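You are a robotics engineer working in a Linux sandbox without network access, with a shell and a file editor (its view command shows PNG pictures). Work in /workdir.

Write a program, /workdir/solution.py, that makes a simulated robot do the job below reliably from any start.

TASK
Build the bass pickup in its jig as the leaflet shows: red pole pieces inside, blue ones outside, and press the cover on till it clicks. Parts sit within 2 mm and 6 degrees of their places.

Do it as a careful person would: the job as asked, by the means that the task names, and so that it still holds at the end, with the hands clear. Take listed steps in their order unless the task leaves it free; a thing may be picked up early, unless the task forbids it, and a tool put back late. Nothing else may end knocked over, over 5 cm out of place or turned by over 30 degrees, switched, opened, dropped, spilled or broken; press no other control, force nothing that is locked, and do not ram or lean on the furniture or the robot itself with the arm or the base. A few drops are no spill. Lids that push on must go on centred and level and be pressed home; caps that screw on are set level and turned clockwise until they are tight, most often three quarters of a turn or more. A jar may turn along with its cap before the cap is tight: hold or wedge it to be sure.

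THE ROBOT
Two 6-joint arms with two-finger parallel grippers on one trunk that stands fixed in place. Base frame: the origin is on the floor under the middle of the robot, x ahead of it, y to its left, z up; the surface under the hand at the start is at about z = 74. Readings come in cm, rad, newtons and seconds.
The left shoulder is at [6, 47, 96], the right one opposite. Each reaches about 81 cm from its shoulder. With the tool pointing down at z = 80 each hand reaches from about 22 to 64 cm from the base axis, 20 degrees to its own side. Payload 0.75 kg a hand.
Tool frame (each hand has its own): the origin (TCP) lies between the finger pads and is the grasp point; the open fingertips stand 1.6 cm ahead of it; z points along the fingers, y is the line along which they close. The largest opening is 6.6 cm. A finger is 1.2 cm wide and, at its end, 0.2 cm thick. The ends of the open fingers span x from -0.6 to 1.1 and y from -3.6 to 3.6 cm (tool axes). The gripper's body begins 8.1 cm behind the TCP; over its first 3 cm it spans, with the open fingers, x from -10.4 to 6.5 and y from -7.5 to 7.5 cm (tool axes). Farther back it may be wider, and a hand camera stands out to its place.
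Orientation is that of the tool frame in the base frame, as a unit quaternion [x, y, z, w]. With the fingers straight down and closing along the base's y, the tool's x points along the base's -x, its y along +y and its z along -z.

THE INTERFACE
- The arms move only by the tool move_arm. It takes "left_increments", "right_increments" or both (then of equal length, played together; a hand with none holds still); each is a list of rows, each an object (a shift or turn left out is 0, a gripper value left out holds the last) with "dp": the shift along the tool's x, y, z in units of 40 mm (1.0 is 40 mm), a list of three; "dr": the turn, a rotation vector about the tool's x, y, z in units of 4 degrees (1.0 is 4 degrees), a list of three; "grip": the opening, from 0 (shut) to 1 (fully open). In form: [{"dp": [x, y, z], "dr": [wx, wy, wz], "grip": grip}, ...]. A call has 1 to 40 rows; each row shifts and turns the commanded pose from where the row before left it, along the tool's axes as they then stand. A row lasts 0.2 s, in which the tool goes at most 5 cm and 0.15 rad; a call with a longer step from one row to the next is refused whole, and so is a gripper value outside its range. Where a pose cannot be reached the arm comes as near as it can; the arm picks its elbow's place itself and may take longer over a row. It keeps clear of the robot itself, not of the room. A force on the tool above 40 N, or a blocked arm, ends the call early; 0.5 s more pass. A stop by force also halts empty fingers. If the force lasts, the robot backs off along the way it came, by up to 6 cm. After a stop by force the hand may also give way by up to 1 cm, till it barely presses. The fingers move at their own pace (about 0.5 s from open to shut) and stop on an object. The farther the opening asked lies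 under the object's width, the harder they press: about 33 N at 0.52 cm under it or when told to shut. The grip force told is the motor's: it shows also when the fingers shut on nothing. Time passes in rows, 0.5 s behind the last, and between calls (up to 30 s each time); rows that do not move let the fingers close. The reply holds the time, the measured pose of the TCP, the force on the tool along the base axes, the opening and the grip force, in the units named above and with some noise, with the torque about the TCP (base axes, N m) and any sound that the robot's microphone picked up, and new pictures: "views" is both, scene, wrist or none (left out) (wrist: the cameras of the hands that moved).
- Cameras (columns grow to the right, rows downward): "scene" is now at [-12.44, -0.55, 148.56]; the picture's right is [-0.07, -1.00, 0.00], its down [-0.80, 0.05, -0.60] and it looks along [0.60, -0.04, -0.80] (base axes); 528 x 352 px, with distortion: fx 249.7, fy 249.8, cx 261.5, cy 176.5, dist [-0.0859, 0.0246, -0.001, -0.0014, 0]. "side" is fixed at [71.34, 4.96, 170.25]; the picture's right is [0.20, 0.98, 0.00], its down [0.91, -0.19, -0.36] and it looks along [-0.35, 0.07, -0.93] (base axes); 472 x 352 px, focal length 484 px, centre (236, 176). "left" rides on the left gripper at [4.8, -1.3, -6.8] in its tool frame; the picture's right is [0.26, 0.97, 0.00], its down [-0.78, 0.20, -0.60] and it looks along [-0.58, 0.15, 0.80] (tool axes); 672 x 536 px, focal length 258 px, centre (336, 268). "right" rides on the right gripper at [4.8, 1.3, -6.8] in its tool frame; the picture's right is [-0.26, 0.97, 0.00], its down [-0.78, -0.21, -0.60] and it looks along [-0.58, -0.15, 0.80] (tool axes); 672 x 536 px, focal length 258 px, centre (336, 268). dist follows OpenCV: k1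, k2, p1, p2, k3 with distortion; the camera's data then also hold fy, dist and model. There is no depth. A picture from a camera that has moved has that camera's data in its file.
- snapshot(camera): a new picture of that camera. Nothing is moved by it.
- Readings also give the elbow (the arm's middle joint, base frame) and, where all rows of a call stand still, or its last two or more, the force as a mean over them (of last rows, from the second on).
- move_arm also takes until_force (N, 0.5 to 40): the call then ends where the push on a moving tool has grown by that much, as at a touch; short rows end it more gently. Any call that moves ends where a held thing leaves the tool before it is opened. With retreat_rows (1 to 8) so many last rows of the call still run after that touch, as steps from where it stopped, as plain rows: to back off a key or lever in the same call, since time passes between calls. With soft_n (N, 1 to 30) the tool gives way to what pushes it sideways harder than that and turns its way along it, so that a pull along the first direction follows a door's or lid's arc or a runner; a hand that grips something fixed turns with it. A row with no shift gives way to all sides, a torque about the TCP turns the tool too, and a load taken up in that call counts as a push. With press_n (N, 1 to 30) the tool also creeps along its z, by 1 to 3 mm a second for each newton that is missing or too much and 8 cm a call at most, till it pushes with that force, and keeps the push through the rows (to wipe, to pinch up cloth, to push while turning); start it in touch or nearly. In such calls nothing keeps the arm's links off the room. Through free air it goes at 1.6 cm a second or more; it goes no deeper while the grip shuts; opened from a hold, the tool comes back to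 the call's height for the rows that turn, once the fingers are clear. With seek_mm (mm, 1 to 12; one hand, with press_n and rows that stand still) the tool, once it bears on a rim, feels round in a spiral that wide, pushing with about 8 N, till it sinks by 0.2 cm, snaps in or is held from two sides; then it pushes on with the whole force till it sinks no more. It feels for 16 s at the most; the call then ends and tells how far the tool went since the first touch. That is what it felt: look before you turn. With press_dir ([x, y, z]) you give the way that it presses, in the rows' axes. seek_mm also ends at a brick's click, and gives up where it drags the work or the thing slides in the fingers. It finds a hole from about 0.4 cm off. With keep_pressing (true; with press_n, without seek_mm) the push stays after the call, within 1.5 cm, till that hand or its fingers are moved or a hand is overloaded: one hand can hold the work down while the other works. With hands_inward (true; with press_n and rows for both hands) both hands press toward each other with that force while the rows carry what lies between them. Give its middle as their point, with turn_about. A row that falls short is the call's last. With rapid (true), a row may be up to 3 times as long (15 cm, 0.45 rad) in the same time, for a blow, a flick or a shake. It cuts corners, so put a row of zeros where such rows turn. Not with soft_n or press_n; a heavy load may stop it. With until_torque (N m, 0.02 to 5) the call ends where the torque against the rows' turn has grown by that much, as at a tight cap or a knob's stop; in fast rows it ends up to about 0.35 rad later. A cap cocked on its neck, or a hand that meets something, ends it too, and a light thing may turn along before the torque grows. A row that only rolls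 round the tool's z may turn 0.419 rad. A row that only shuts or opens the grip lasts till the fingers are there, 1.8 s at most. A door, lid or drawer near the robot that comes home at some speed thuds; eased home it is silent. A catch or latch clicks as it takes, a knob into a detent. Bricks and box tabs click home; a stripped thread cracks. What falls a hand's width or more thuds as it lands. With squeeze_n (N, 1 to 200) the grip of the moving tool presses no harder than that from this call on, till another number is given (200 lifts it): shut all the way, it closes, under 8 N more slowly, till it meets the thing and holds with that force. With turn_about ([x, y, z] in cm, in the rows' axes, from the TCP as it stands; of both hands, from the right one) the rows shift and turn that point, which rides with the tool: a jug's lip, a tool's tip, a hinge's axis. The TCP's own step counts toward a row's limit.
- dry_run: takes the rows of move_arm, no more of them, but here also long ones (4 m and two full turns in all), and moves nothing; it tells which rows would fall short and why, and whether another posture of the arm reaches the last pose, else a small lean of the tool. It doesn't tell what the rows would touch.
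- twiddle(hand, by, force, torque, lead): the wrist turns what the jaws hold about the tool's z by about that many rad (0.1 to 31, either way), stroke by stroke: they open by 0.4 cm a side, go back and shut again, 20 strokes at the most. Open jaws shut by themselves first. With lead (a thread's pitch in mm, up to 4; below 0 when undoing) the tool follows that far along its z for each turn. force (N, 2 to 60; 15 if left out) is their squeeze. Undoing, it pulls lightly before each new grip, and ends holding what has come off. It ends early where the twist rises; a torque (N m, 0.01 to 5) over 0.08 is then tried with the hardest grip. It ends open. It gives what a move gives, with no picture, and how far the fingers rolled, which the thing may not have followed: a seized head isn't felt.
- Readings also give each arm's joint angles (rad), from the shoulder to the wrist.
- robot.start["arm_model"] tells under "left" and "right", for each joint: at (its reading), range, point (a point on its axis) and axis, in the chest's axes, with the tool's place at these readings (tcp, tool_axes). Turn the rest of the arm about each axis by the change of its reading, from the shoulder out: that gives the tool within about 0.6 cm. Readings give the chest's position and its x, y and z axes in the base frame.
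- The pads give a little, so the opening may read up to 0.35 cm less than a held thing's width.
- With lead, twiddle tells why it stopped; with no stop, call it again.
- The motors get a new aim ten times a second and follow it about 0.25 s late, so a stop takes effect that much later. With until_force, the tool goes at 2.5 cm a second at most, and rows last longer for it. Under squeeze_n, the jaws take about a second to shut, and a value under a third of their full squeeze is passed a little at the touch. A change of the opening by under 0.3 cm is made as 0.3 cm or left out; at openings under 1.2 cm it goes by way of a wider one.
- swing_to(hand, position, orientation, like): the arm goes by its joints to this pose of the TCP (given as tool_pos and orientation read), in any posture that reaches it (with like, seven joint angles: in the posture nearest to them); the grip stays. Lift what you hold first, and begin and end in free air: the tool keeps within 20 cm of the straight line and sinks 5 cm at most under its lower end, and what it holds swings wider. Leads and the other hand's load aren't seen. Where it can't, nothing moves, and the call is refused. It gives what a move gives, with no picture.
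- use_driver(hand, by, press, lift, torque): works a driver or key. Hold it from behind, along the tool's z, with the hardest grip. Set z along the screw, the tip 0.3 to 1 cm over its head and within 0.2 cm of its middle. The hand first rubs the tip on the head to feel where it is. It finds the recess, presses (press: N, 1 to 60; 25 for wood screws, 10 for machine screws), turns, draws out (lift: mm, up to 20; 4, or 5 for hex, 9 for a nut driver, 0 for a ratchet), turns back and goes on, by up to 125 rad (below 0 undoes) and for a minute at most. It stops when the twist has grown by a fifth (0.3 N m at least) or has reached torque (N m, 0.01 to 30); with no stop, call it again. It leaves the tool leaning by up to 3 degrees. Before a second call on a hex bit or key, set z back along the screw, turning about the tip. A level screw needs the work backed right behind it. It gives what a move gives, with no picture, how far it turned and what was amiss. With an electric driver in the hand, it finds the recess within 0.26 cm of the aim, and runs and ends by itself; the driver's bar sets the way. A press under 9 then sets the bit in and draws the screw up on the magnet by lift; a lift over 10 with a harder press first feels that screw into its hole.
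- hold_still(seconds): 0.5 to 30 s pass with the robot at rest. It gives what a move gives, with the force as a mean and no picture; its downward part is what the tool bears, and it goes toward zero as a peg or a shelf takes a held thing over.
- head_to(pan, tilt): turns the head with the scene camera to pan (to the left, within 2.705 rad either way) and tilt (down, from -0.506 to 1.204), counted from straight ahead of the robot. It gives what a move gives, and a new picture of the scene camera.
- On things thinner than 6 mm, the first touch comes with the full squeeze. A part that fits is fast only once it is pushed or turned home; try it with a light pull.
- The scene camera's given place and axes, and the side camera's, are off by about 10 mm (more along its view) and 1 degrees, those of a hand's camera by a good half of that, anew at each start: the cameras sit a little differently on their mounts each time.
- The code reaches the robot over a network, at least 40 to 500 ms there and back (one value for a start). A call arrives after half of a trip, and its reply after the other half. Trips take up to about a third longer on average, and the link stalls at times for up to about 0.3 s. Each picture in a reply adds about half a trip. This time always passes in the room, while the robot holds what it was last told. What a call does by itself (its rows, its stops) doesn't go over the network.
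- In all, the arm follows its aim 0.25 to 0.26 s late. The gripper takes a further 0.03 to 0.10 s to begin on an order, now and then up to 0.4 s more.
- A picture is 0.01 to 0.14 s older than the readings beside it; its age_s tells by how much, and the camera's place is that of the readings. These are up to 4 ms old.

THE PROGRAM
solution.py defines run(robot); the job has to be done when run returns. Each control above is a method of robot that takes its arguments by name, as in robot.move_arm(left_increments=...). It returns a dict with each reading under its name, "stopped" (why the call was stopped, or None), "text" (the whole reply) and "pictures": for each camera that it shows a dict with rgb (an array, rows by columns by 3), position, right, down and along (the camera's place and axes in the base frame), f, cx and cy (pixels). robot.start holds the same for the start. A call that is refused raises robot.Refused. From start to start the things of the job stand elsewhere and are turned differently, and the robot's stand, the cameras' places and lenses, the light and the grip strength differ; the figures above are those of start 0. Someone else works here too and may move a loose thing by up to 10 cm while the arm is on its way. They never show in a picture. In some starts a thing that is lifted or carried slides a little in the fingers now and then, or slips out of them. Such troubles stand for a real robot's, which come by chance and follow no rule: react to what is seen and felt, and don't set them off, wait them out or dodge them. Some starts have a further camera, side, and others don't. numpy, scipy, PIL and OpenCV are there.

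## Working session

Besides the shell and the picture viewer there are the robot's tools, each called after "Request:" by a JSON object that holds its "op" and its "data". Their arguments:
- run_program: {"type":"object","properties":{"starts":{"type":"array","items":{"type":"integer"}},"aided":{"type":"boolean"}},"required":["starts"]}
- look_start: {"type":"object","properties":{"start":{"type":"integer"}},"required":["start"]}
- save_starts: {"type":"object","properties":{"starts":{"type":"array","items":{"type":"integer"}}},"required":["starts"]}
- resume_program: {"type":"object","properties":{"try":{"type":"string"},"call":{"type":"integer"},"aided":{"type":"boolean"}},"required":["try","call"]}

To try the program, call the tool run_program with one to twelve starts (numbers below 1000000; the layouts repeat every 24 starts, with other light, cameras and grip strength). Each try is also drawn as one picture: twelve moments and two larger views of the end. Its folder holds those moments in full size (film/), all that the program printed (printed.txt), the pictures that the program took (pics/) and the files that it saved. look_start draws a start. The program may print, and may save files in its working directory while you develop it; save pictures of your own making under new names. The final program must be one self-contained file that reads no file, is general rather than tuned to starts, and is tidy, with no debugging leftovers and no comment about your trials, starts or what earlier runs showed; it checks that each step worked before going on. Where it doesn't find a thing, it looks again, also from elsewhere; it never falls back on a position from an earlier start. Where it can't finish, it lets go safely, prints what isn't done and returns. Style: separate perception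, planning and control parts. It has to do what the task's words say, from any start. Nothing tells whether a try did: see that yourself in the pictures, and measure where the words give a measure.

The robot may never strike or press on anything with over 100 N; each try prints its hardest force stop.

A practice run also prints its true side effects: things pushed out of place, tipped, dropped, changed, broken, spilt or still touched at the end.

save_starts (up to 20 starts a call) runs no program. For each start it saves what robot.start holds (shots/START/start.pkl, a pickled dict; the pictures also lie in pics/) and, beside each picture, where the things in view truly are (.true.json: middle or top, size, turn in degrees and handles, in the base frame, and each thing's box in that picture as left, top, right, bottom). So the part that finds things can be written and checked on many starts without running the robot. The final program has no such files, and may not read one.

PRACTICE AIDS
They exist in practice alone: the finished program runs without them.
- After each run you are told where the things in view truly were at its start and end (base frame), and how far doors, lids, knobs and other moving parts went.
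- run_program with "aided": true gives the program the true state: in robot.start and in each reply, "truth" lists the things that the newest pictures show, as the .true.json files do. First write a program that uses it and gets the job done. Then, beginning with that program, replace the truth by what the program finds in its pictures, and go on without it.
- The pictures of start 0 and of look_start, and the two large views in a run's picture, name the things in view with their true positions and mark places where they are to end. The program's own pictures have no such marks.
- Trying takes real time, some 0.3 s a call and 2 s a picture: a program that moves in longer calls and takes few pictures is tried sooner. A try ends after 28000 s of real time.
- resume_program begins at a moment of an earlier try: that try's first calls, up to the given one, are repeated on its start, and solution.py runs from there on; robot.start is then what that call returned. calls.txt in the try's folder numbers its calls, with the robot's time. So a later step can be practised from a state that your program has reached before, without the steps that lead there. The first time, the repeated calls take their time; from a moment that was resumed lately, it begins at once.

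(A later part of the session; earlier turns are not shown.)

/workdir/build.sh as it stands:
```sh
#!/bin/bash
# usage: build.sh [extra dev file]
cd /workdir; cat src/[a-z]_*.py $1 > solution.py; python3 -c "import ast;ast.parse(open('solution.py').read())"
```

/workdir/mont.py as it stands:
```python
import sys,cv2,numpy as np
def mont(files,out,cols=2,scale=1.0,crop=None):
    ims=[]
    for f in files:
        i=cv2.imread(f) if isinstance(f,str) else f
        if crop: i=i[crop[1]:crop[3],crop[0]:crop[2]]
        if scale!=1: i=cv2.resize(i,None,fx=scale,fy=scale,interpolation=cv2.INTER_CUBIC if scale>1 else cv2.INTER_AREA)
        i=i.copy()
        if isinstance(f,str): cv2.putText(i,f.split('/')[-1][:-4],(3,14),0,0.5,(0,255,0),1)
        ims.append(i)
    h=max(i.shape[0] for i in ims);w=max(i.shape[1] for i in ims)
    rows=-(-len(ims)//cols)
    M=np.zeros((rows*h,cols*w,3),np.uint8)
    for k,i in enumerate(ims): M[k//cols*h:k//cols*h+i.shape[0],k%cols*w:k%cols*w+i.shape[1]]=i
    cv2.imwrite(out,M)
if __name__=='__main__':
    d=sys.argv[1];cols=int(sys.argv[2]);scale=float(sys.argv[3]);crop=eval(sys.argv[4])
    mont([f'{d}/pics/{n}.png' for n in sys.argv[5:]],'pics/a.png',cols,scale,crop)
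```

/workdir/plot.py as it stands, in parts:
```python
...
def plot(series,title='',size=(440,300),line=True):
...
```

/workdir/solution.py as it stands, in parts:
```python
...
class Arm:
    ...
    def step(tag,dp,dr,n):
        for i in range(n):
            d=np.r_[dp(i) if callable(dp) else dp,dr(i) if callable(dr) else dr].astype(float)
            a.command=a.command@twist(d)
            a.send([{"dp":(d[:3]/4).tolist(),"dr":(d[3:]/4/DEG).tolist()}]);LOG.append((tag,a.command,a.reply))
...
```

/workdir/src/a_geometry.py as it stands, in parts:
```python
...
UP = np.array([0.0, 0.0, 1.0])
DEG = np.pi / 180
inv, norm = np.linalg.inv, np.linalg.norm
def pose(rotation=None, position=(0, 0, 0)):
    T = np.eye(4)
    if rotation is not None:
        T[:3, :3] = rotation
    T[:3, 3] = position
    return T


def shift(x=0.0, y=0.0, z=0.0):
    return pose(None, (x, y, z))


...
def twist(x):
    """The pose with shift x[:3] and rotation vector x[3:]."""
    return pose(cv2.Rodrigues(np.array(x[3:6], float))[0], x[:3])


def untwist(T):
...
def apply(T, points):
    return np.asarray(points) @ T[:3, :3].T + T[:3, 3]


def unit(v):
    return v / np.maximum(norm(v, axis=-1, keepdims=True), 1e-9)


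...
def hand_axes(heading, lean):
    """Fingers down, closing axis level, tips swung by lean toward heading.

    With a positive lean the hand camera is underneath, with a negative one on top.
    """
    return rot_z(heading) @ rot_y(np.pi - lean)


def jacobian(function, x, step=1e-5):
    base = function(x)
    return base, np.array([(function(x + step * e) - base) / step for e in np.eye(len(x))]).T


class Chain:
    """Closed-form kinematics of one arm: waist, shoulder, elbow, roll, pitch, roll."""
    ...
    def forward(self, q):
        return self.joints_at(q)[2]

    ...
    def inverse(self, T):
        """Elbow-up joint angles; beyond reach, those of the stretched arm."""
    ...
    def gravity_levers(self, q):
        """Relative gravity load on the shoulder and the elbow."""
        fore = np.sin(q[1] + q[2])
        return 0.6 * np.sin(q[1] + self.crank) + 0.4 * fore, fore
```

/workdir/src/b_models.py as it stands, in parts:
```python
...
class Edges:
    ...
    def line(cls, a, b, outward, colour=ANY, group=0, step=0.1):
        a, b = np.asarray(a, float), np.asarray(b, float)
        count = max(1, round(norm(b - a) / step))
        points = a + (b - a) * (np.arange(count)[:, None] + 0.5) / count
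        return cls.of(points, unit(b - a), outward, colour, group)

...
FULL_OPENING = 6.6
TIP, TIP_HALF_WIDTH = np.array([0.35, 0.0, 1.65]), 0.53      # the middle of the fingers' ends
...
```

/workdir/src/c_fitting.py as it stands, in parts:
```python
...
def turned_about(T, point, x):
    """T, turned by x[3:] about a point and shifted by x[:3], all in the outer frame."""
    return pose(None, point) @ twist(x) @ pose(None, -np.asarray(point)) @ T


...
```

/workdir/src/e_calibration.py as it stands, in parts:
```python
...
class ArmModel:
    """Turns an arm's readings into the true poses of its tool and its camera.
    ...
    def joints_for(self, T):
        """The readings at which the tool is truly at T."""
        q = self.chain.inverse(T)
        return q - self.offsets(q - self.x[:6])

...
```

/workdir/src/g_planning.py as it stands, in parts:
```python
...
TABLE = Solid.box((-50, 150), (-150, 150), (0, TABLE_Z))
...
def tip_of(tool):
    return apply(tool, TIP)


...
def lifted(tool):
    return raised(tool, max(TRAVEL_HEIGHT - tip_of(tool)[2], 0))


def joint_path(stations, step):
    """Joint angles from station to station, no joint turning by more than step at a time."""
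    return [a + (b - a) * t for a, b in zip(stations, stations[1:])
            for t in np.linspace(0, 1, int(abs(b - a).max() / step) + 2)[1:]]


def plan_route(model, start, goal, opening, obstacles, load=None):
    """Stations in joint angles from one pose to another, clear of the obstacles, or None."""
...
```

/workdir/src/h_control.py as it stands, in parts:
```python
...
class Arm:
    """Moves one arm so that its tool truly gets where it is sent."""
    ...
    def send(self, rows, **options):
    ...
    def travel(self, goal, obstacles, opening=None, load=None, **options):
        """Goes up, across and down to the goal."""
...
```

```bash
cd /workdir && cat plot.py; cat > an.py <<'E'
from devload import *
L=pickle.load(open(sorted(glob.glob('runs/*_start0'))[-1]+'/log.pkl','rb'))
K=Chain(pickle.load(open('shots/0/start.pkl','rb')),'left')
C=np.array([K.inverse(e[1]) for e in L]);J=np.array([np.array(e[2]['left_joint angles'])[[0,1,3,4,5,6]] for e in L])
W,H=1300,150;im=np.full((H*6,W,3),255,np.uint8)
for j in range(6):
    c,r=C[:,j]*1e3,J[:,j]*1e3;lo,hi=min(c.min(),r.min()),max(c.max(),r.max())
    for v,col in((c,(0,0,255)),(r,(160,0,0))):
        P=np.c_[np.arange(len(v))*W/len(v),H*(j+1)-5-(v-lo)/(hi-lo)*(H-10)].astype(np.int32);cv2.polylines(im,[P],False,col,1,cv2.LINE_AA)
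    cv2.putText(im,'q%d range %.0f mrad'%(j+1,hi-lo),(5,H*j+15),0,.5,(0,0,0));cv2.line(im,(0,H*j),(W,H*j),(0,0,0))
for i in range(1,len(L)):
    if L[i][0]!=L[i-1][0]: x=int(i*W/len(L));cv2.line(im,(x,0),(x,H*6),(0,160,0));cv2.putText(im,L[i][0],(x+2,H*6-8),0,.45,(0,120,0))
cv2.imwrite('pics/a.png',im)
E
python3 an.py
```

```text
import cv2,numpy as np
COL=[(200,0,0),(0,0,220),(0,150,0),(0,150,200),(150,0,150),(100,100,0),(0,0,0)]
def plot(series,title='',size=(440,300),line=True):
    W,H=size;im=np.full((H,W,3),255,np.uint8)
    X=np.concatenate([np.asarray(s[0],float) for s in series]);Y=np.concatenate([np.asarray(s[1],float) for s in series])
    x0,x1,y0,y1=np.nanmin(X),np.nanmax(X),np.nanmin(Y),np.nanmax(Y)
    if x1==x0:x1+=1
    if y1==y0:y1+=1
    f=lambda x,y:(int(45+(x-x0)/(x1-x0)*(W-55)),int(H-22-(y-y0)/(y1-y0)*(H-42)))
    for t in np.linspace(0,1,5):
        x=x0+t*(x1-x0);y=y0+t*(y1-y0)
        cv2.line(im,f(x,y0),f(x,y1),(225,225,225));cv2.line(im,f(x0,y),f(x1,y),(225,225,225))
        cv2.putText(im,f'{x:.3g}',(f(x,y0)[0]-14,H-6),0,0.38,(0,0,0));cv2.putText(im,f'{y:.3g}',(1,f(x0,y)[1]+4),0,0.38,(0,0,0))
    for k,s in enumerate(series):
        P=[f(x,y) for x,y in zip(s[0],s[1]) if np.isfinite(x+y)]
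        for i,p in enumerate(P):
            cv2.circle(im,p,2,COL[k%7],-1)
            if line and i: cv2.line(im,P[i-1],p,COL[k%7])
    cv2.putText(im,title,(50,13),0,0.45,(0,0,0))
    return im
```

View /workdir/pics/a.png

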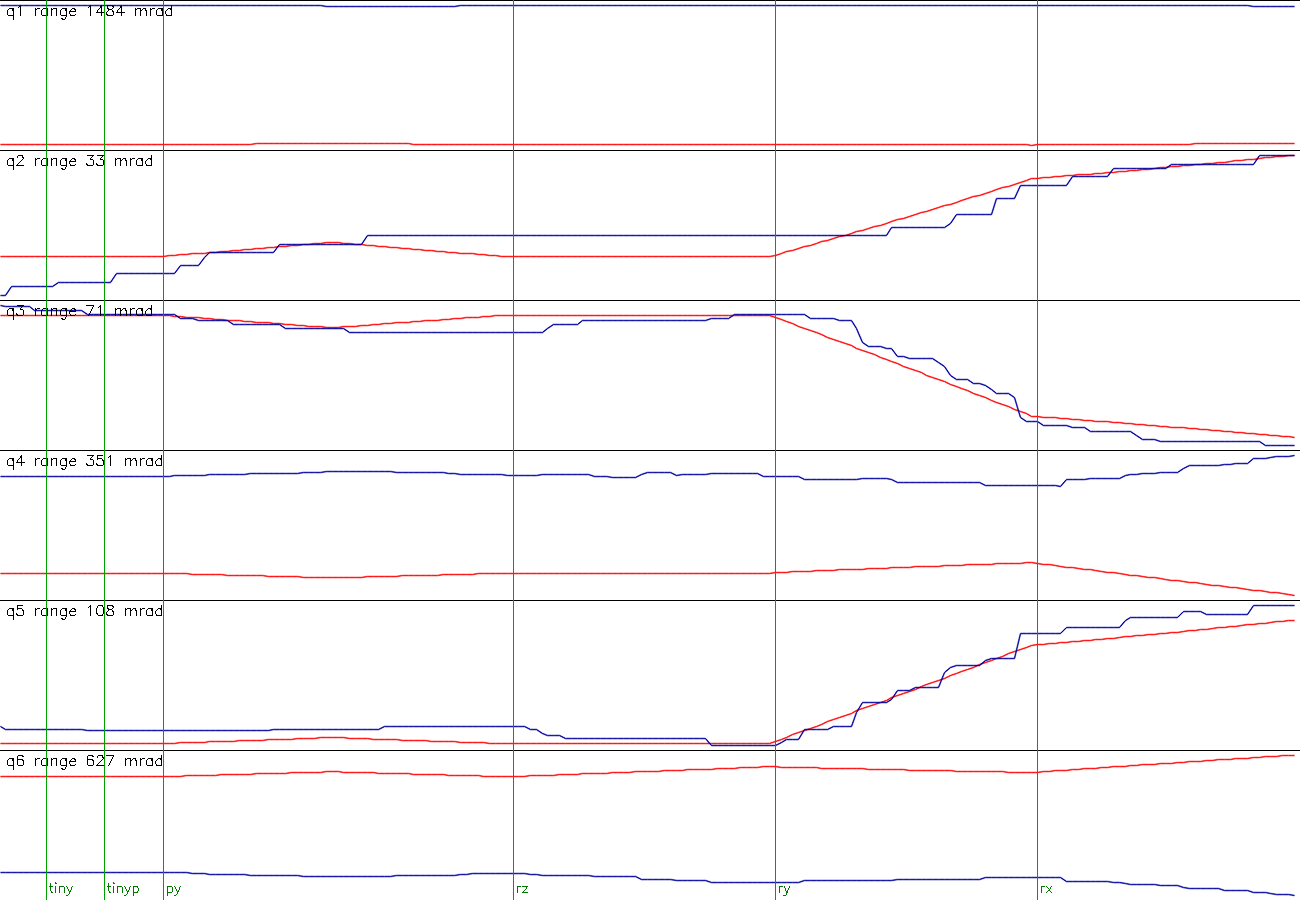

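```bash
cd /workdir && cat > an.py <<'E'
from devload import *
L=pickle.load(open('runs/008_start0/log.pkl','rb'))
st=pickle.load(open('shots/0/start.pkl','rb'));K=Chain(st,'left')
J=np.array([np.array(e[2]['left_joint angles'])[[0,1,3,4,5,6]]*[-1,1,1,-1,1,-1] for e in L])
Rs=Rotation.from_matrix([e[1][:3,:3] for e in L])
def test(name,R2):
    C=np.array([K.inverse(pose(R,e[1][:3,3])) for R,e in zip(R2.as_matrix(),L)]);d=(J-C)[20:]*1e3
    return (d.std(0)[3:].sum(),name,d.std(0))
out=[test('none',Rs)]
rnd=lambda v,s:np.round(v/s)*s
for s in(.001,.002,.005,.01): out.append(test('quat %g'%s,Rotation.from_quat(rnd(Rs.as_quat(),s))))
for s in(.005,.01,.02,.5*DEG,DEG):
    out.append(test('rotvec %g'%s,Rotation.from_rotvec(rnd(Rs.as_rotvec(),s))))
    for o in('xyz','XYZ','zyz','ZXZ','yxz','zxy'): out.append(test(o+' %g'%s,Rotation.from_euler(o,rnd(Rs.as_euler(o),s))))
for s in(.01,.02):
    M=rnd(Rs.as_matrix(),s);out.append(test('mat %g'%s,Rotation.from_matrix(M)))
    for a,b in itertools.permutations(range(3),2):
        u=unit(M[:,:,a]);w=unit(M[:,:,b]-u*np.sum(u*M[:,:,b],1,keepdims=True));N=np.zeros_like(M);N[:,:,a]=u;N[:,:,b]=w;c=3-a-b;N[:,:,c]=np.cross(N[:,:,(c+1)%3],N[:,:,(c+2)%3])
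        out.append(test('axes %d%d %g'%(a,b,s),Rotation.from_matrix(N)))
print(out[0])
for o in sorted(out,key=lambda o:o[0])[:6]: print(o)
for tag in('rz','ry','rx'):
    I=[i for i,e in enumerate(L) if e[0]==tag]
    print(tag,[(i-I[0],(np.round((J[i]-J[i-1])[3:]*1e3)).astype(int).tolist()) for i in I if abs(J[i]-J[i-1])[3:].max()>.0025])
E
python3 an.py
```

```text
(np.float64(12.56399850090712), 'none', array([ 2.67,  3.12,  4.75,  3.67,  5.45,  3.44]))
(np.float64(12.56399850090712), 'none', array([ 2.67,  3.12,  4.75,  3.67,  5.45,  3.44]))
(np.float64(12.842541892181316), 'quat 0.001', array([ 2.64,  3.13,  4.74,  3.93,  5.46,  3.45]))
(np.float64(13.719587207013785), 'ZXZ 0.005', array([ 2.68,  3.10,  4.56,  4.10,  5.36,  4.26]))
(np.float64(13.735267957727945), 'zyz 0.005', array([ 2.69,  3.11,  4.56,  4.33,  5.34,  4.07]))
(np.float64(13.784815795036995), 'rotvec 0.005', array([ 2.70,  3.20,  4.73,  4.17,  5.34,  4.28]))
(np.float64(13.819744087877064), 'yxz 0.005', array([ 2.55,  3.08,  4.52,  4.56,  5.36,  3.90]))
rz [(3, [0, -2, 6]), (5, [-2, -3, 3]), (14, [7, 0, 2]), (22, [-8, 0, 15]), (23, [-4, 0, 2]), (28, [7, 0, 2]), (34, [-3, -5, 10]), (43, [9, 0, 0])]
ry [(5, [9, 8, -9]), (14, [0, 11, 0]), (15, [-2, 8, 0]), (21, [7, 7, -6]), (29, [0, 12, 0]), (30, [0, 4, -1]), (36, [7, 4, -6]), (42, [0, 19, 0])]
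rx [(5, [-17, 5, 17]), (15, [-9, 5, 7]), (18, [-3, 0, 4]), (21, [-2, 0, 3]), (25, [-10, 5, 7]), (26, [-7, 0, 7]), (32, [-4, 0, 7]), (37, [-12, 7, 10]), (40, [-3, 0, 4]), (44, [-4, 0, 3])]
```

```bash
cd /workdir && cat > exp2.py <<'E'

import pickle
LOG=[]
def run(robot):
    a=Arm(robot,'left')
    a.travel(pose(hand_axes(-60*DEG,22*DEG),(44,8,88)),[TABLE]);T0=a.command.copy()
    rng=np.random.default_rng(0)
    for i in range(400):
        T=T0@twist(np.r_[0,0,0,rng.uniform(-.04,.04,3)]);d=untwist(inv(a.command)@T);a.command=T
        a.send([{"dp":(d[:3]/4).tolist(),"dr":(d[3:]/4/DEG).tolist()},{"dp":[0,0,0]}]);LOG.append(('r',a.command,a.reply))
    pickle.dump(LOG,open('log.pkl','wb'))
E
./build.sh exp2.py
```

```text
(no output)
```

Request:
{"op": "run_program", "data": {"starts": [0], "aided": true}}

```text
start 0: the program ran to its end; ended at 433 s after 401 calls; force stops 0; side effects: none; picture: runs/009_start0/film.png
truly, at the start (base frame, cm): cream coil middle [40.3, -12.1, 74.6], turned 0.0 degrees; black coil middle [44.7, -20.4, 74.6], turned -53.0 degrees; tall red pole piece middle [41.1, 5.2, 75.0], turned 100.0 degrees; tall red pole piece middle [38.1, 12.2, 75.0], turned -32.0 degrees; tall red pole piece middle [47.2, -1.2, 75.0], turned 26.0 degrees; tall red pole piece middle [41.4, -0.5, 75.0], turned -176.0 degrees; short blue pole piece middle [49.9, 45.8, 74.9], turned -130.0 degrees; short blue pole piece middle [59.4, 14.1, 74.9], turned -76.0 degrees; short blue pole piece middle [41.1, 17.0, 74.9], turned 55.0 degrees; pickup cover middle [54.5, -17.5, 74.9], turned -110.0 degrees; pickup baseplate middle [52.0, 10.0, 76.0], turned -90.0 degrees; pickup leaflet middle [72.6, 16.3, 87.3], turned -91.0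 degrees
truly, at the end (base frame, cm): cream coil middle [40.3, -12.1, 74.6], turned 0.0 degrees; black coil middle [44.7, -20.4, 74.6], turned -53.0 degrees; tall red pole piece middle [41.1, 5.2, 75.0], turned 100.0 degrees; tall red pole piece middle [38.1, 12.2, 75.0], turned -32.0 degrees; tall red pole piece middle [47.2, -1.2, 75.0], turned 26.0 degrees; tall red pole piece middle [41.4, -0.5, 75.0], turned -176.0 degrees; short blue pole piece middle [49.9, 45.8, 74.9], turned -130.0 degrees; short blue pole piece middle [59.4, 14.1, 74.9], turned -76.0 degrees; short blue pole piece middle [41.1, 17.0, 74.9], turned 55.0 degrees; pickup cover middle [54.5, -17.5, 74.9], turned -110.0 degrees; pickup baseplate middle [52.0, 10.0, 76.0], turned -90.0 degrees; pickup leaflet middle [72.6, 16.3, 87.3], turned -91.0 degrees
```

```bash
cd /workdir && cat > an.py <<'E'
from devload import *
L=pickle.load(open('runs/009_start0/log.pkl','rb'))
st=pickle.load(open('shots/0/start.pkl','rb'));K=Chain(st,'left')
J=np.array([np.array(e[2]['left_joint angles'])[[0,1,3,4,5,6]]*[-1,1,1,-1,1,-1] for e in L])
C=np.array([K.inverse(e[1]) for e in L]);D=(J-C)[1:]*1e3;dC=np.diff(C,axis=0)*1e3
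for j in range(6):
    A=np.c_[np.ones(len(D)),np.tanh(dC[:,j]/10),dC[:,j]];c=np.linalg.lstsq(A,D[:,j],rcond=None)[0];D[:,j]-=A@c;print(j,c,D[:,j].std())
R=np.array([e[1][:3,:3] for e in L])[1:];Y=D[:,3:];Y=np.linalg.svd(Y,full_matrices=False)[0]*np.sqrt(len(Y))
w=Rotation.from_matrix(R@R.mean(0).T).as_rotvec()
# look for plane waves in the residual over the small rotation w (base axes)
g=np.arange(-200,201,6.);E=[np.exp(2j*np.pi*np.outer(g,w[:,k])) for k in range(3)]
P=sum(abs(np.einsum('an,bn,cn->abc',E[0]*y,E[1],E[2],optimize=True))**2 for y in Y.T)/len(Y)**2
from scipy.ndimage import maximum_filter
I=np.argwhere((P==maximum_filter(P,5)));I=sorted(I,key=lambda i:-P[tuple(i)])[:16:2]
for i in I: print(g[i],norm(g[i]).round(0),P[tuple(i)].round(3),'tool',R.mean(0).T@g[i])
print(Rotation.from_matrix(R).mean().as_quat(),R.mean(0))
E
python3 an.py
```

```text
0 [ 0.57 -6.60  0.20] 1.8366386175237106
1 [ 6.15 -2.21 -0.40] 6.4996775040970975
2 [ 0.54 -8.21 -0.02] 3.6916942901904743
3 [-2.55 -2.69 -0.01] 3.6840923966319505
4 [ 3.03 -3.95 -0.01] 3.645805137932707
5 [ 1.67 -2.09 -0.02] 4.442343932310273
[ -14.00 -152.00  -98.00] 181.0 0.046 tool [-80.12 -87.77 136.92]
[-104.00  -38.00  -68.00] 130.0 0.044 tool [  42.84 -108.65   56.81]
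[  28.00   22.00 -188.00] 191.0 0.041 tool [  72.95   36.16  173.04]
[-32.00 -26.00 190.00] 194.0 0.04 tool [ -75.03  -41.63 -174.35]
[136.00 -26.00  22.00] 140.0 0.04 tool [-92.60 104.48  12.00]
[-134.00  112.00  -26.00] 177.0 0.039 tool [162.32 -59.65 -35.18]
[-152.00  100.00 -134.00] 226.0 0.038 tool [200.37 -80.70  65.96]
[-140.00  160.00  -98.00] 234.0 0.037 tool [229.94 -40.44  15.57]
[ 0.49  0.85 -0.09  0.16] [[-0.47  0.86  0.18]
 [ 0.80  0.50 -0.32]
 [-0.36 -0.00 -0.93]]
```

```bash
cd /workdir && cat > an.py <<'E'
from devload import *
from plot import plot
L=pickle.load(open('runs/008_start0/log.pkl','rb'))
st=pickle.load(open('shots/0/start.pkl','rb'));K=Chain(st,'left')
J=np.array([np.array(e[2]['left_joint angles'])[[0,1,3,4,5,6]]*[-1,1,1,-1,1,-1] for e in L])*1e3
C=np.array([K.inverse(e[1]) for e in L])*1e3
ims=[]
for tag in('py','rz','ry'):
    I=[i for i,e in enumerate(L) if e[0]==tag];t=np.arange(len(I))
    for js in((0,2),(3,),(4,),(5,)):
        ims.append(plot([(t,A[I,j]-C[I[0],j]) for j in js for A in(J,C)],tag+str(js),(330,230)))
L=pickle.load(open('runs/009_start0/log.pkl','rb'))
J=np.array([np.array(e[2]['left_joint angles'])[[0,1,3,4,5,6]]*[-1,1,1,-1,1,-1] for e in L])
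C=np.array([K.inverse(e[1]) for e in L]);D=(J-C)[1:]*1e3;dC=np.diff(C,axis=0)*1e3
ims+=[plot([(dC[:,3],D[:,3])],'o4 vs d4',(330,230),False),plot([(dC[:,4],D[:,4])],'o5 vs d5',(330,230),False),plot([(D[:,3],D[:,5])],'o6 vs o4',(330,230),False),plot([(D[:,2]+8.2*np.tanh(dC[:,2]/10),D[:,4]+4*np.tanh(dC[:,4]/10))],'o5 vs o3',(330,230),False)]
mont(ims,'pics/a.png',4)
E
python3 an.py
```

```text
(no output)
```

View /workdir/pics/a.png

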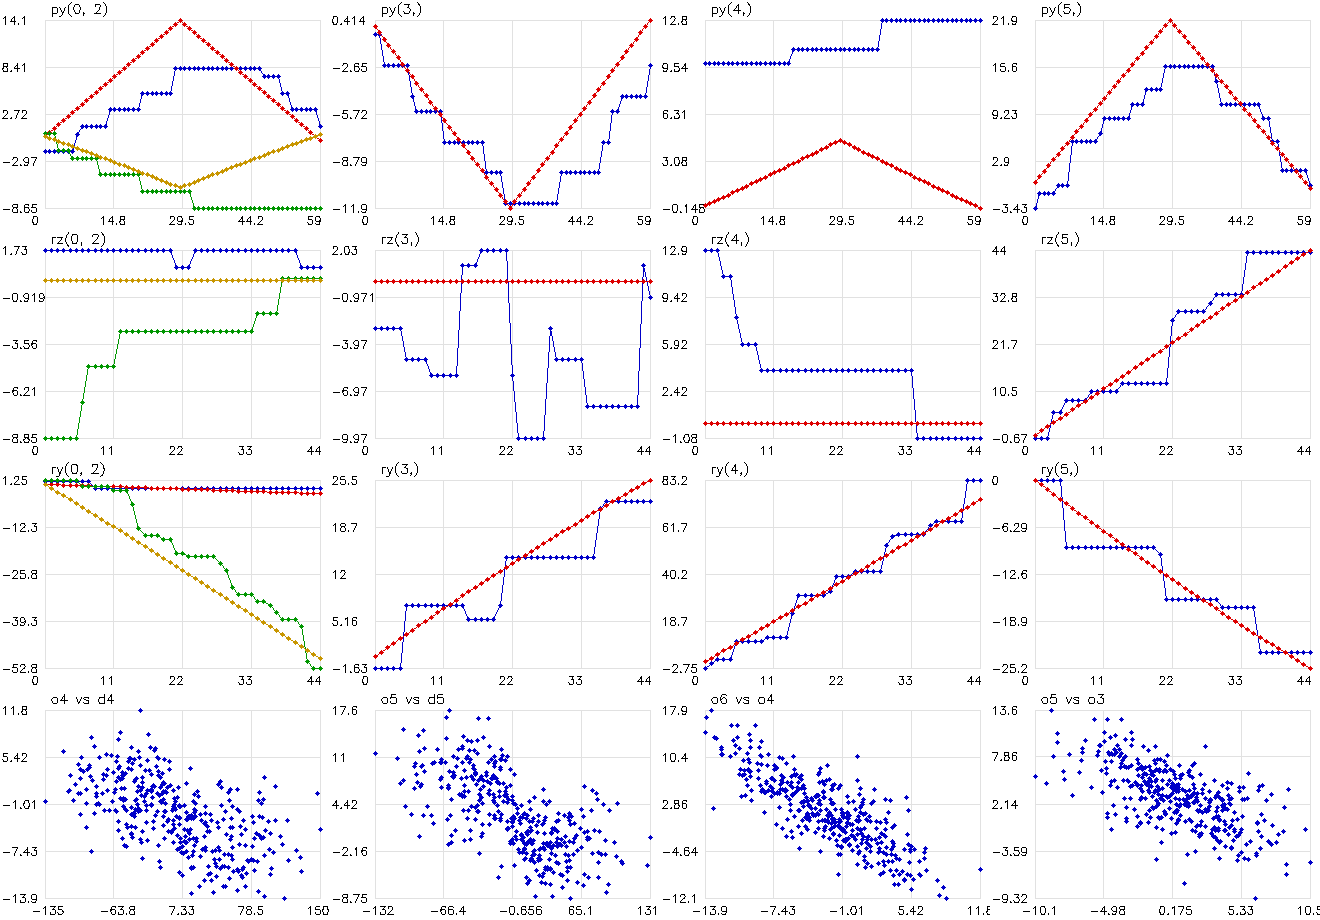

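```bash
cd /workdir && cat > an.py <<'E'
from devload import *
from scipy.ndimage import maximum_filter
L=pickle.load(open('runs/009_start0/log.pkl','rb'))
st=pickle.load(open('shots/0/start.pkl','rb'));K=Chain(st,'left')
J=np.array([np.array(e[2]['left_joint angles'])[[0,1,3,4,5,6]]*[-1,1,1,-1,1,-1] for e in L])
C=np.array([K.inverse(e[1]) for e in L]);D=(J-C)[1:];dC=np.diff(J,axis=0)
for j in range(6):
    A=np.c_[np.ones(len(D)),np.tanh(dC[:,j]/.004)];D[:,j]-=A@np.linalg.lstsq(A,D[:,j],rcond=None)[0]
T=[e[1] for e in L][1:];E=[]
for t,d in zip(T,D):
    _,Jq=jacobian(lambda w:K.inverse(t@twist(np.r_[0,0,0,w])),np.zeros(3));E.append(np.linalg.lstsq(Jq[3:],d[3:],rcond=None)[0])
E=np.array(E);print('tool err sd',E.std(0)*1e3,'lag1',[np.corrcoef(E[1:,k],E[:-1,k])[0,1].round(2) for k in range(3)],np.corrcoef(E.T))
A=Rotation.from_matrix([t[:3,:3] for t in T])*Rotation.from_rotvec(E)
g=np.arange(-240,241,3.)
def peaks(w,name):
    X=[np.exp(2j*np.pi*np.outer(g,w[:,k])).astype(np.complex64) for k in range(3)]
    P=np.array([abs((X[1]*x)@X[2].T) for x in X[0]])/len(w);G=np.stack(np.meshgrid(g,g,g,indexing='ij'),-1);P[norm(G,axis=-1)<30]=0
    I=sorted(np.argwhere((P==maximum_filter(P,7))&(P>.1)),key=lambda i:-P[tuple(i)])[:8:2];print(name,[(g[i].tolist(),round(float(P[tuple(i)]),2)) for i in I])
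peaks((A[1:]*A[:-1].inv()).as_rotvec(),'base inc');peaks((A[:-1].inv()*A[1:]).as_rotvec(),'tool inc');peaks((A*A.mean().inv()).as_rotvec(),'abs')
Rm=Rotation.from_matrix([pose(Rotation.from_quat(e[2]['left_orientation']).as_matrix())[:3,:3] for e in L][1:])
peaks((A[1:]*Rm[:-1].inv()).as_rotvec(),'from reading')
E
python3 an.py
```

```text
tool err sd [ 2.32  2.38  2.83] lag1 [np.float64(0.04), np.float64(0.1), np.float64(0.17)] [[ 1.00 -0.01 -0.03]
 [-0.01  1.00 -0.07]
 [-0.03 -0.07  1.00]]
base inc [([-231.0, 99.0, -237.0], 0.18), ([-27.0, 90.0, -66.0], 0.18), ([-225.0, -21.0, 96.0], 0.18), ([-66.0, 159.0, -135.0], 0.18)]
tool inc [([-201.0, -57.0, -183.0], 0.19), ([-138.0, -192.0, 135.0], 0.19), ([-165.0, 141.0, -219.0], 0.19), ([-78.0, 156.0, 123.0], 0.18)]
abs [([-12.0, 27.0, -12.0], 0.22), ([-51.0, -27.0, 198.0], 0.18), ([-165.0, -201.0, -96.0], 0.17), ([-159.0, -48.0, 228.0], 0.17)]
from reading [([-108.0, 6.0, 0.0], 0.25), ([-9.0, -108.0, 0.0], 0.25), ([-102.0, 117.0, 0.0], 0.21), ([0.0, -3.0, 111.0], 0.19)]
```

```bash
cd /workdir && cat > exp2.py <<'E'

import pickle
LOG=[]
def run(robot):
    a=Arm(robot,'left')
    a.travel(pose(hand_axes(110*DEG,-28*DEG),(51,4,83)),[TABLE]);T0=a.command.copy()
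    rng=np.random.default_rng(0)
    for i in range(330):
        s=1.5 if i<110 or i>=220 else .15
        T=shift(*rng.uniform(-s,s,3))@(T0 if s>1 else a.command);d=untwist(inv(a.command)@T);a.command=T
        a.send([{"dp":(d[:3]/4).tolist(),**({"dr":[0,0,1e-6]} if i>=220 else {})},{"dp":[0,0,0]}]);LOG.append(('r',a.command,a.reply))
    pickle.dump(LOG,open('log.pkl','wb'))
E
./build.sh exp2.py
```

```text
(no output)
```

Request:
{"op": "run_program", "data": {"starts": [0], "aided": true}}

```text
start 0: the program ran to its end; ended at 358 s after 331 calls; force stops 0; side effects: none; picture: runs/010_start0/film.png
truly, at the start (base frame, cm): cream coil middle [40.3, -12.1, 74.6], turned 0.0 degrees; black coil middle [44.7, -20.4, 74.6], turned -53.0 degrees; tall red pole piece middle [41.1, 5.2, 75.0], turned 100.0 degrees; tall red pole piece middle [38.1, 12.2, 75.0], turned -32.0 degrees; tall red pole piece middle [47.2, -1.2, 75.0], turned 26.0 degrees; tall red pole piece middle [41.4, -0.5, 75.0], turned -176.0 degrees; short blue pole piece middle [49.9, 45.8, 74.9], turned -130.0 degrees; short blue pole piece middle [59.4, 14.1, 74.9], turned -76.0 degrees; short blue pole piece middle [41.1, 17.0, 74.9], turned 55.0 degrees; pickup cover middle [54.5, -17.5, 74.9], turned -110.0 degrees; pickup baseplate middle [52.0, 10.0, 76.0], turned -90.0 degrees; pickup leaflet middle [72.6, 16.3, 87.3], turned -91.0 degrees
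truly, at the end (base frame, cm): cream coil middle [40.3, -12.1, 74.6], turned 0.0 degrees; black coil middle [44.7, -20.4, 74.6], turned -53.0 degrees; tall red pole piece middle [41.1, 5.2, 75.0], turned 100.0 degrees; tall red pole piece middle [38.1, 12.2, 75.0], turned -32.0 degrees; tall red pole piece middle [47.2, -1.2, 75.0], turned 26.0 degrees; tall red pole piece middle [41.4, -0.5, 75.0], turned -176.0 degrees; short blue pole piece middle [49.9, 45.8, 74.9], turned -130.0 degrees; short blue pole piece middle [59.4, 14.1, 74.9], turned -76.0 degrees; short blue pole piece middle [41.1, 17.0, 74.9], turned 55.0 degrees; pickup cover middle [54.5, -17.5, 74.9], turned -110.0 degrees; pickup baseplate middle [52.0, 10.0, 76.0], turned -90.0 degrees; pickup leaflet middle [72.6, 16.3, 87.3], turned -91.0 degrees
```

```bash
cd /workdir && cat > an.py <<'E'
from devload import *
from plot import plot
L=pickle.load(open('runs/010_start0/log.pkl','rb'))
st=pickle.load(open('shots/0/start.pkl','rb'));K=Chain(st,'left')
J=np.array([np.array(e[2]['left_joint angles'])[[0,1,3,4,5,6]]*[-1,1,1,-1,1,-1] for e in L])*1e3
C=np.array([K.inverse(e[1]) for e in L])*1e3
ims=[]
for I in(range(1,110),range(111,220),range(221,330)):
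    I=np.array(I);D=(J-C)[I];dJ=J[I]-J[I-1]
    ims+=[plot([(dJ[:,j],D[:,j])],'o%d vs move'%(j+1),(270,230),False) for j in range(5)]
mont(ims,'pics/a.png',5)
E
python3 an.py
```

```text
(no output)
```

View /workdir/pics/a.png

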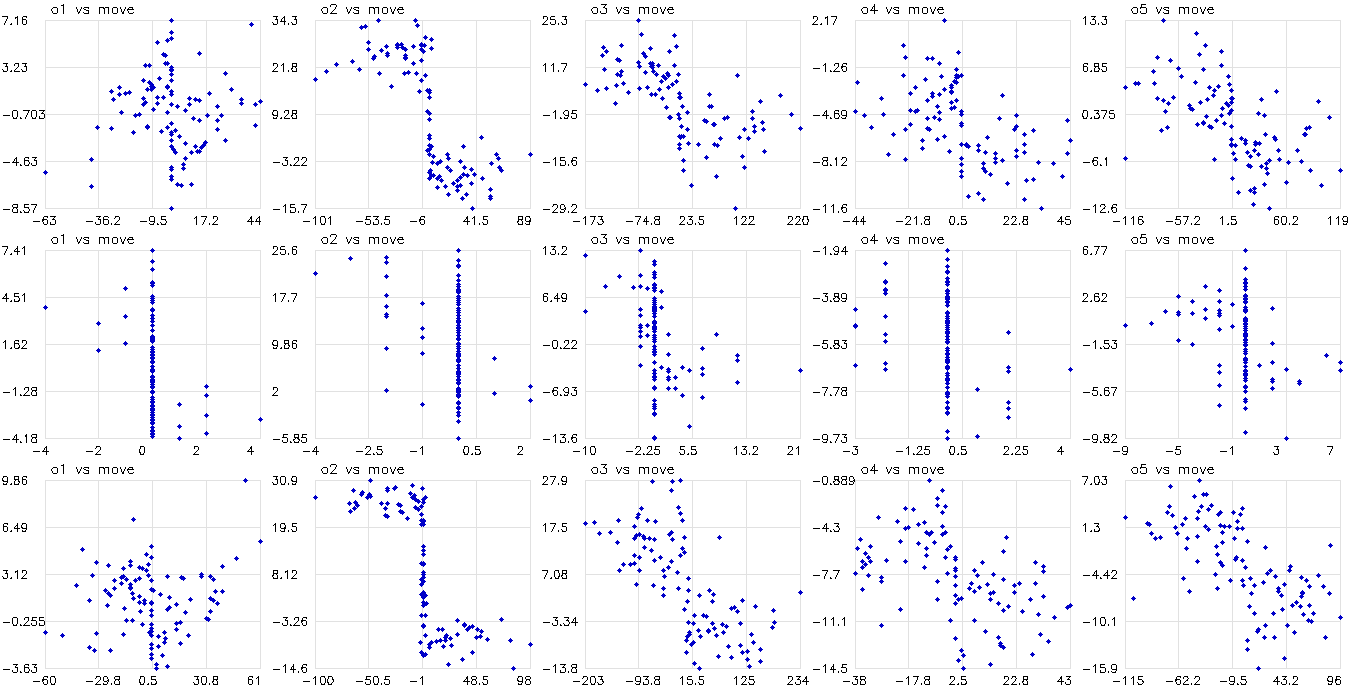

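```bash
cd /workdir && cat > an.py <<'E'
from devload import *
from plot import plot
st=pickle.load(open('shots/0/start.pkl','rb'));K=Chain(st,'left');ims=[]
for run,sel in(('009',np.r_[1:400]),('010',np.r_[1:110,221:330])):
    L=pickle.load(open(f'runs/{run}_start0/log.pkl','rb'))
    J=np.array([np.array(e[2]['left_joint angles'])[[0,1,3,4,5,6]]*[-1,1,1,-1,1,-1] for e in L])
    C=np.array([K.inverse(e[1]) for e in L]);D=(J-C)[sel];dJ=J[sel]-J[sel-1]
    for j in range(6):
        A=np.c_[np.ones(len(D)),np.tanh(dJ[:,j]/.002),dJ[:,j]];D[:,j]-=A@np.linalg.lstsq(A,D[:,j],rcond=None)[0];D[abs(dJ[:,j])<.0025,j]=0
    Rd=[pose(Rotation.from_quat(e[2]['left_orientation']).as_matrix(),e[2]['left_tool_pos']) for e in L]
    rel=np.array([np.r_[(L[i][1]-Rd[i-1])[:3,3],untwist(L[i][1]@inv(Rd[i-1]))[3:]] for i in sel]);ab=np.array([L[i][1][:3,3] for i in sel])
    Y=np.linalg.svd(D,full_matrices=False)[0]*np.sqrt(len(D))
    def pg(x,g): return np.array([np.sum(abs(Y.T@np.exp(2j*np.pi*f*x))**2) for f in g])/len(Y)**2
    g=np.arange(20,260,.5);ims.append(plot([(g,pg(rel[:,k],g)) for k in(3,4,5)],run+' rot rel',(440,260)))
    print(run,[ (g[pg(rel[:,k],g).argmax()],pg(rel[:,k],g).max().round(2)) for k in(3,4,5)])
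    g=np.arange(1,45,.05);ims.append(plot([(g,pg(rel[:,k],g)) for k in(0,1,2)],run+' pos rel',(440,260)))
    print(run,[ (g[pg(rel[:,k],g).argmax()],pg(rel[:,k],g).max().round(2)) for k in(0,1,2)])
    ims.append(plot([(g,pg(ab[:,k],g)+1e-9*g) for k in(0,1,2)],run+' pos abs',(440,260)))
mont(ims,'pics/a.png',3)
E
python3 an.py
```

```text
009 [(np.float64(188.0), np.float64(0.05)), (np.float64(106.0), np.float64(0.06)), (np.float64(111.0), np.float64(0.04))]
009 [(np.float64(17.950000000000014), np.float64(0.02)), (np.float64(6.050000000000004), np.float64(0.03)), (np.float64(16.250000000000014), np.float64(0.04))]
010 [(np.float64(195.0), np.float64(0.03)), (np.float64(259.5), np.float64(0.03)), (np.float64(49.5), np.float64(0.03))]
010 [(np.float64(24.20000000000002), np.float64(0.07)), (np.float64(26.75000000000002), np.float64(0.1)), (np.float64(17.200000000000014), np.float64(0.08))]
```

View /workdir/pics/a.png

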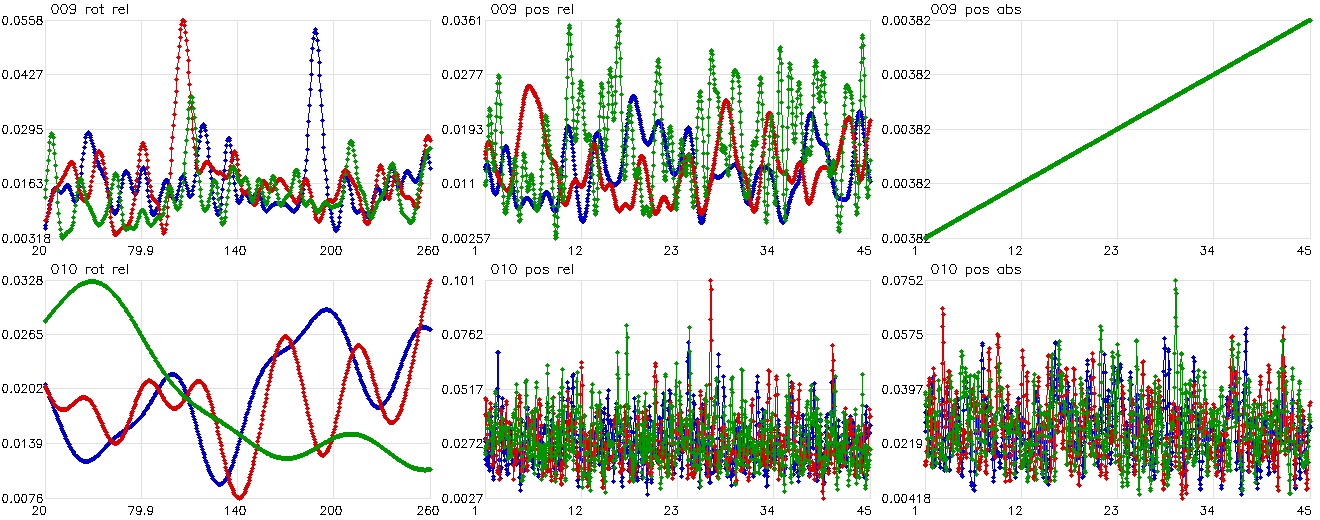

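```bash
cd /workdir && cat > src/h_control.py <<'E'

# ======================================================================================
# Control
# ======================================================================================


class Trouble(Exception):
    """A step did not work out."""


class Arm:
    """Moves one arm so that its tool truly gets where it is sent.

    Each joint stays put while its reading minus its command lies within a band. The band's
    two edges are learnt from the moves in free air, and allowed for in the commands.
    """

    def __init__(self, robot, side):
        self.robot, self.side = robot, side
        self.model = ArmModel(robot.start, side)
        self.chain = self.model.chain
        self.command = self.chain.at_start
        self.learnt = np.zeros((2, 6))
        self.note(robot.start)

    def note(self, reply):
        self.reply = reply
        turn = Rotation.from_quat(reply[self.side + "_orientation"]).as_matrix()
        self.q = self.chain.inverse(pose(turn, reply[self.side + "_tool_pos"]))
        self.joints = np.delete(reply[self.side + "_joint angles"], 2) * (-1, 1, 1, -1, 1, -1)
        self.opening = reply[self.side + "_gripper_width"]

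    @property
    def tool(self):
        return self.model.tool(self.q)

    def band(self, q):
        lever = self.chain.gravity_levers(q)[0]
        weight = np.array([0, 30 * lever - 16, -2, 0, 2, 0])
        friction = np.array([3, 6 + 11 * abs(lever), 7, 2, 3, 2])
        return np.array([weight - friction, weight + friction]) / 1000 + self.learnt

    def learn(self, before, sense, rate):
        """Updates the bands after a move whose end drove the joints in this sense."""
        aim = self.chain.inverse(self.command)
        beyond = self.joints - aim - self.band(aim)
        pushed = (self.joints - before) * sense > 0.0025
        seen = np.array([(beyond[0] < 0) | pushed & (sense > 0), (beyond[1] > 0) | pushed & (sense < 0)])
        self.learnt += rate * beyond * (seen + 0.5 * (seen[::-1] & ~seen))

    def row_to(self, T):
        step, self.command = untwist(inv(self.command) @ T), T
        return {"dp": (step[:3] / 4).tolist(), "dr": (step[3:] / (4 * DEG)).round(6).tolist()}

    def rows_to(self, aim):
        """Rows that take the command to these joint angles."""
        start = self.chain.inverse(self.command)
        way = norm((self.chain.forward(aim) - self.command)[:3, 3])
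        count = int(max(way / 3.5, abs(aim - start).sum() / 0.14)) + 1
        return [self.row_to(self.chain.forward(q)) for q in np.linspace(start, aim, count + 1)[1:]]

    def send(self, rows, **options):
        for first in range(0, len(rows), 40):
            self.note(self.robot.move_arm(**{self.side + "_increments": rows[first:first + 40]},
                                          **options))
            if self.reply["stopped"]:
                self.command = self.chain.forward(self.q)
                raise Trouble(f"the {self.side} arm was stopped: {self.reply['stopped']}")

    def follow(self, path, opening=None, **options):
        """Runs through a list of joint readings, taking up each joint's slack first."""
        rows, here, before, sense = [], self.q, self.joints, np.zeros(6)

        def aim(q):
            low, high = self.band(q)
            return q - (high + low) / 2 + (high - low) / 2 * sense

        for q in path:
            last, sense = sense, np.where(abs(q - here) > 0.002, np.sign(q - here), sense)
            if sense[1] != last[1]:
                rows += self.rows_to(aim(here))
            rows += self.rows_to(aim(q))
            here = q
        if opening is not None:
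            rows[0]["grip"] = float(np.clip(opening / FULL_OPENING, 0, 1))
        self.send(rows + [{"dp": [0, 0, 0]}], **options)
        self.learn(before, sense, 0.5)

    def straight(self, start, goal, step):
        """Joint readings along a straight line."""
        count = int(norm((goal - start)[:3, 3]) / step) + 1
        middle = tip_of(start)
        change = np.r_[tip_of(goal) - middle, untwist(goal @ inv(start))[3:]]
        return [self.model.joints_for(turned_about(start, middle, change * t))
                for t in np.linspace(0, 1, count + 1)[1:]]

    def slide(self, goal, step=0.4):
        self.follow(self.straight(self.tool, goal, step))

    def travel(self, goal, obstacles, opening=None, load=None):
        """Goes up, across and down to the goal."""
        widest = max(self.opening, opening or 0)
        stations = plan_route(self.model, self.tool, goal, widest, obstacles, load)
        if stations is None:
            raise Trouble(f"no free way for the {self.side} hand")
        self.follow(self.straight(self.tool, lifted(self.tool), 1.0) + joint_path(stations, 0.05)
                    + self.straight(lifted(goal), goal, 0.6), opening)

    def push(self, way, step=0.15, **options):
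        """Shifts the command without turning it."""
        count = int(norm(way) / step) + 1
        self.send([self.row_to(shift(*np.divide(way, count)) @ self.command) for _ in range(count)],
                  **options)

    def nudge(self, point, goal, slack=0.0, free=True):
        """Shifts the command so far that the point, given in tool axes, should get to the goal.

        Shifts are followed more truly than turns. The height may be off by slack.
        """
        aim, to_aims = jacobian(lambda d: self.chain.inverse(shift(*d) @ self.command), np.zeros(3))
        here, to_point = jacobian(lambda q: apply(self.model.tool(q), point), self.q)
        low, high = self.band(aim) - (self.joints - aim)
        low, high, way = np.minimum(low, 0), np.maximum(high, 0), np.zeros(3)
        for _ in range(400):
            miss = goal - here - to_point @ np.clip(0, to_aims @ way + low, to_aims @ way + high)
            miss[2] -= np.clip(miss[2], -slack, slack)
            way += 0.5 * miss * (norm(miss) > 0.008)
        before = self.joints
        self.push(way)
        if free:
            self.learn(before, np.sign(to_aims @ way), 0.7)

    def settle(self, point, goal, across=0.03, slack=0.08, tries=8):
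        """Nudges till the point is at the goal."""
        for attempt in range(tries + 1):
            miss = goal - apply(self.tool, point)
            if norm(miss[:2]) < across and abs(miss[2]) < slack + across:
                return True
            if attempt < tries:
                self.nudge(point, goal, slack)
        return False

    def grip(self, opening, **options):
        self.send([{"grip": float(np.clip(opening / FULL_OPENING, 0, 1))}], **options)

    def look(self):
        picture = self.robot.snapshot(camera=self.side)["pictures"][self.side]
        view = self.model.view(picture, self.opening)
        self.q = view.q
        return view
E
cat > exp2.py <<'E'

import pickle
LOG=[]
def run(robot):
    np.set_printoptions(precision=1,suppress=True,linewidth=200)
    a=Arm(robot,'left');rng=np.random.default_rng(1)
    for hd,ln,p in((110,-28,(52,5,83)),(150,-30,(52,3,83)),(90,-36,(52,1,83)),(-45,32,(52,0,83)),(120,-25,(40,20,83)),(110,-28,(52,5,83)),(150,-30,(52,3,83)),(90,-36,(52,1,83))):
        G=pose(hand_axes(hd*DEG,ln*DEG),p);a.travel(G,[TABLE]);g=tip_of(G);o=[(tip_of(a.tool)-g)*10];g=g+rng.normal(0,.07,3)
        for i in range(6):
            a.nudge(TIP,g,.08);o.append((tip_of(a.tool)-g)*10);LOG.append((a.command,a.reply,a.learnt.copy()))
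        for i in range(5):
            g=g-.15*UP;a.nudge(TIP,g,.02);o.append((tip_of(a.tool)-g)*10);LOG.append((a.command,a.reply,a.learnt.copy()))
        print(' '.join('%.1f/%.1f'%(norm(e[:2]),e[2]) for e in o),'rot',untwist(a.tool@inv(G))[3:]/DEG)
    print(a.learnt*1e3)
    pickle.dump(LOG,open('log.pkl','wb'))
E
./build.sh exp2.py
```

```text
(no output)
```

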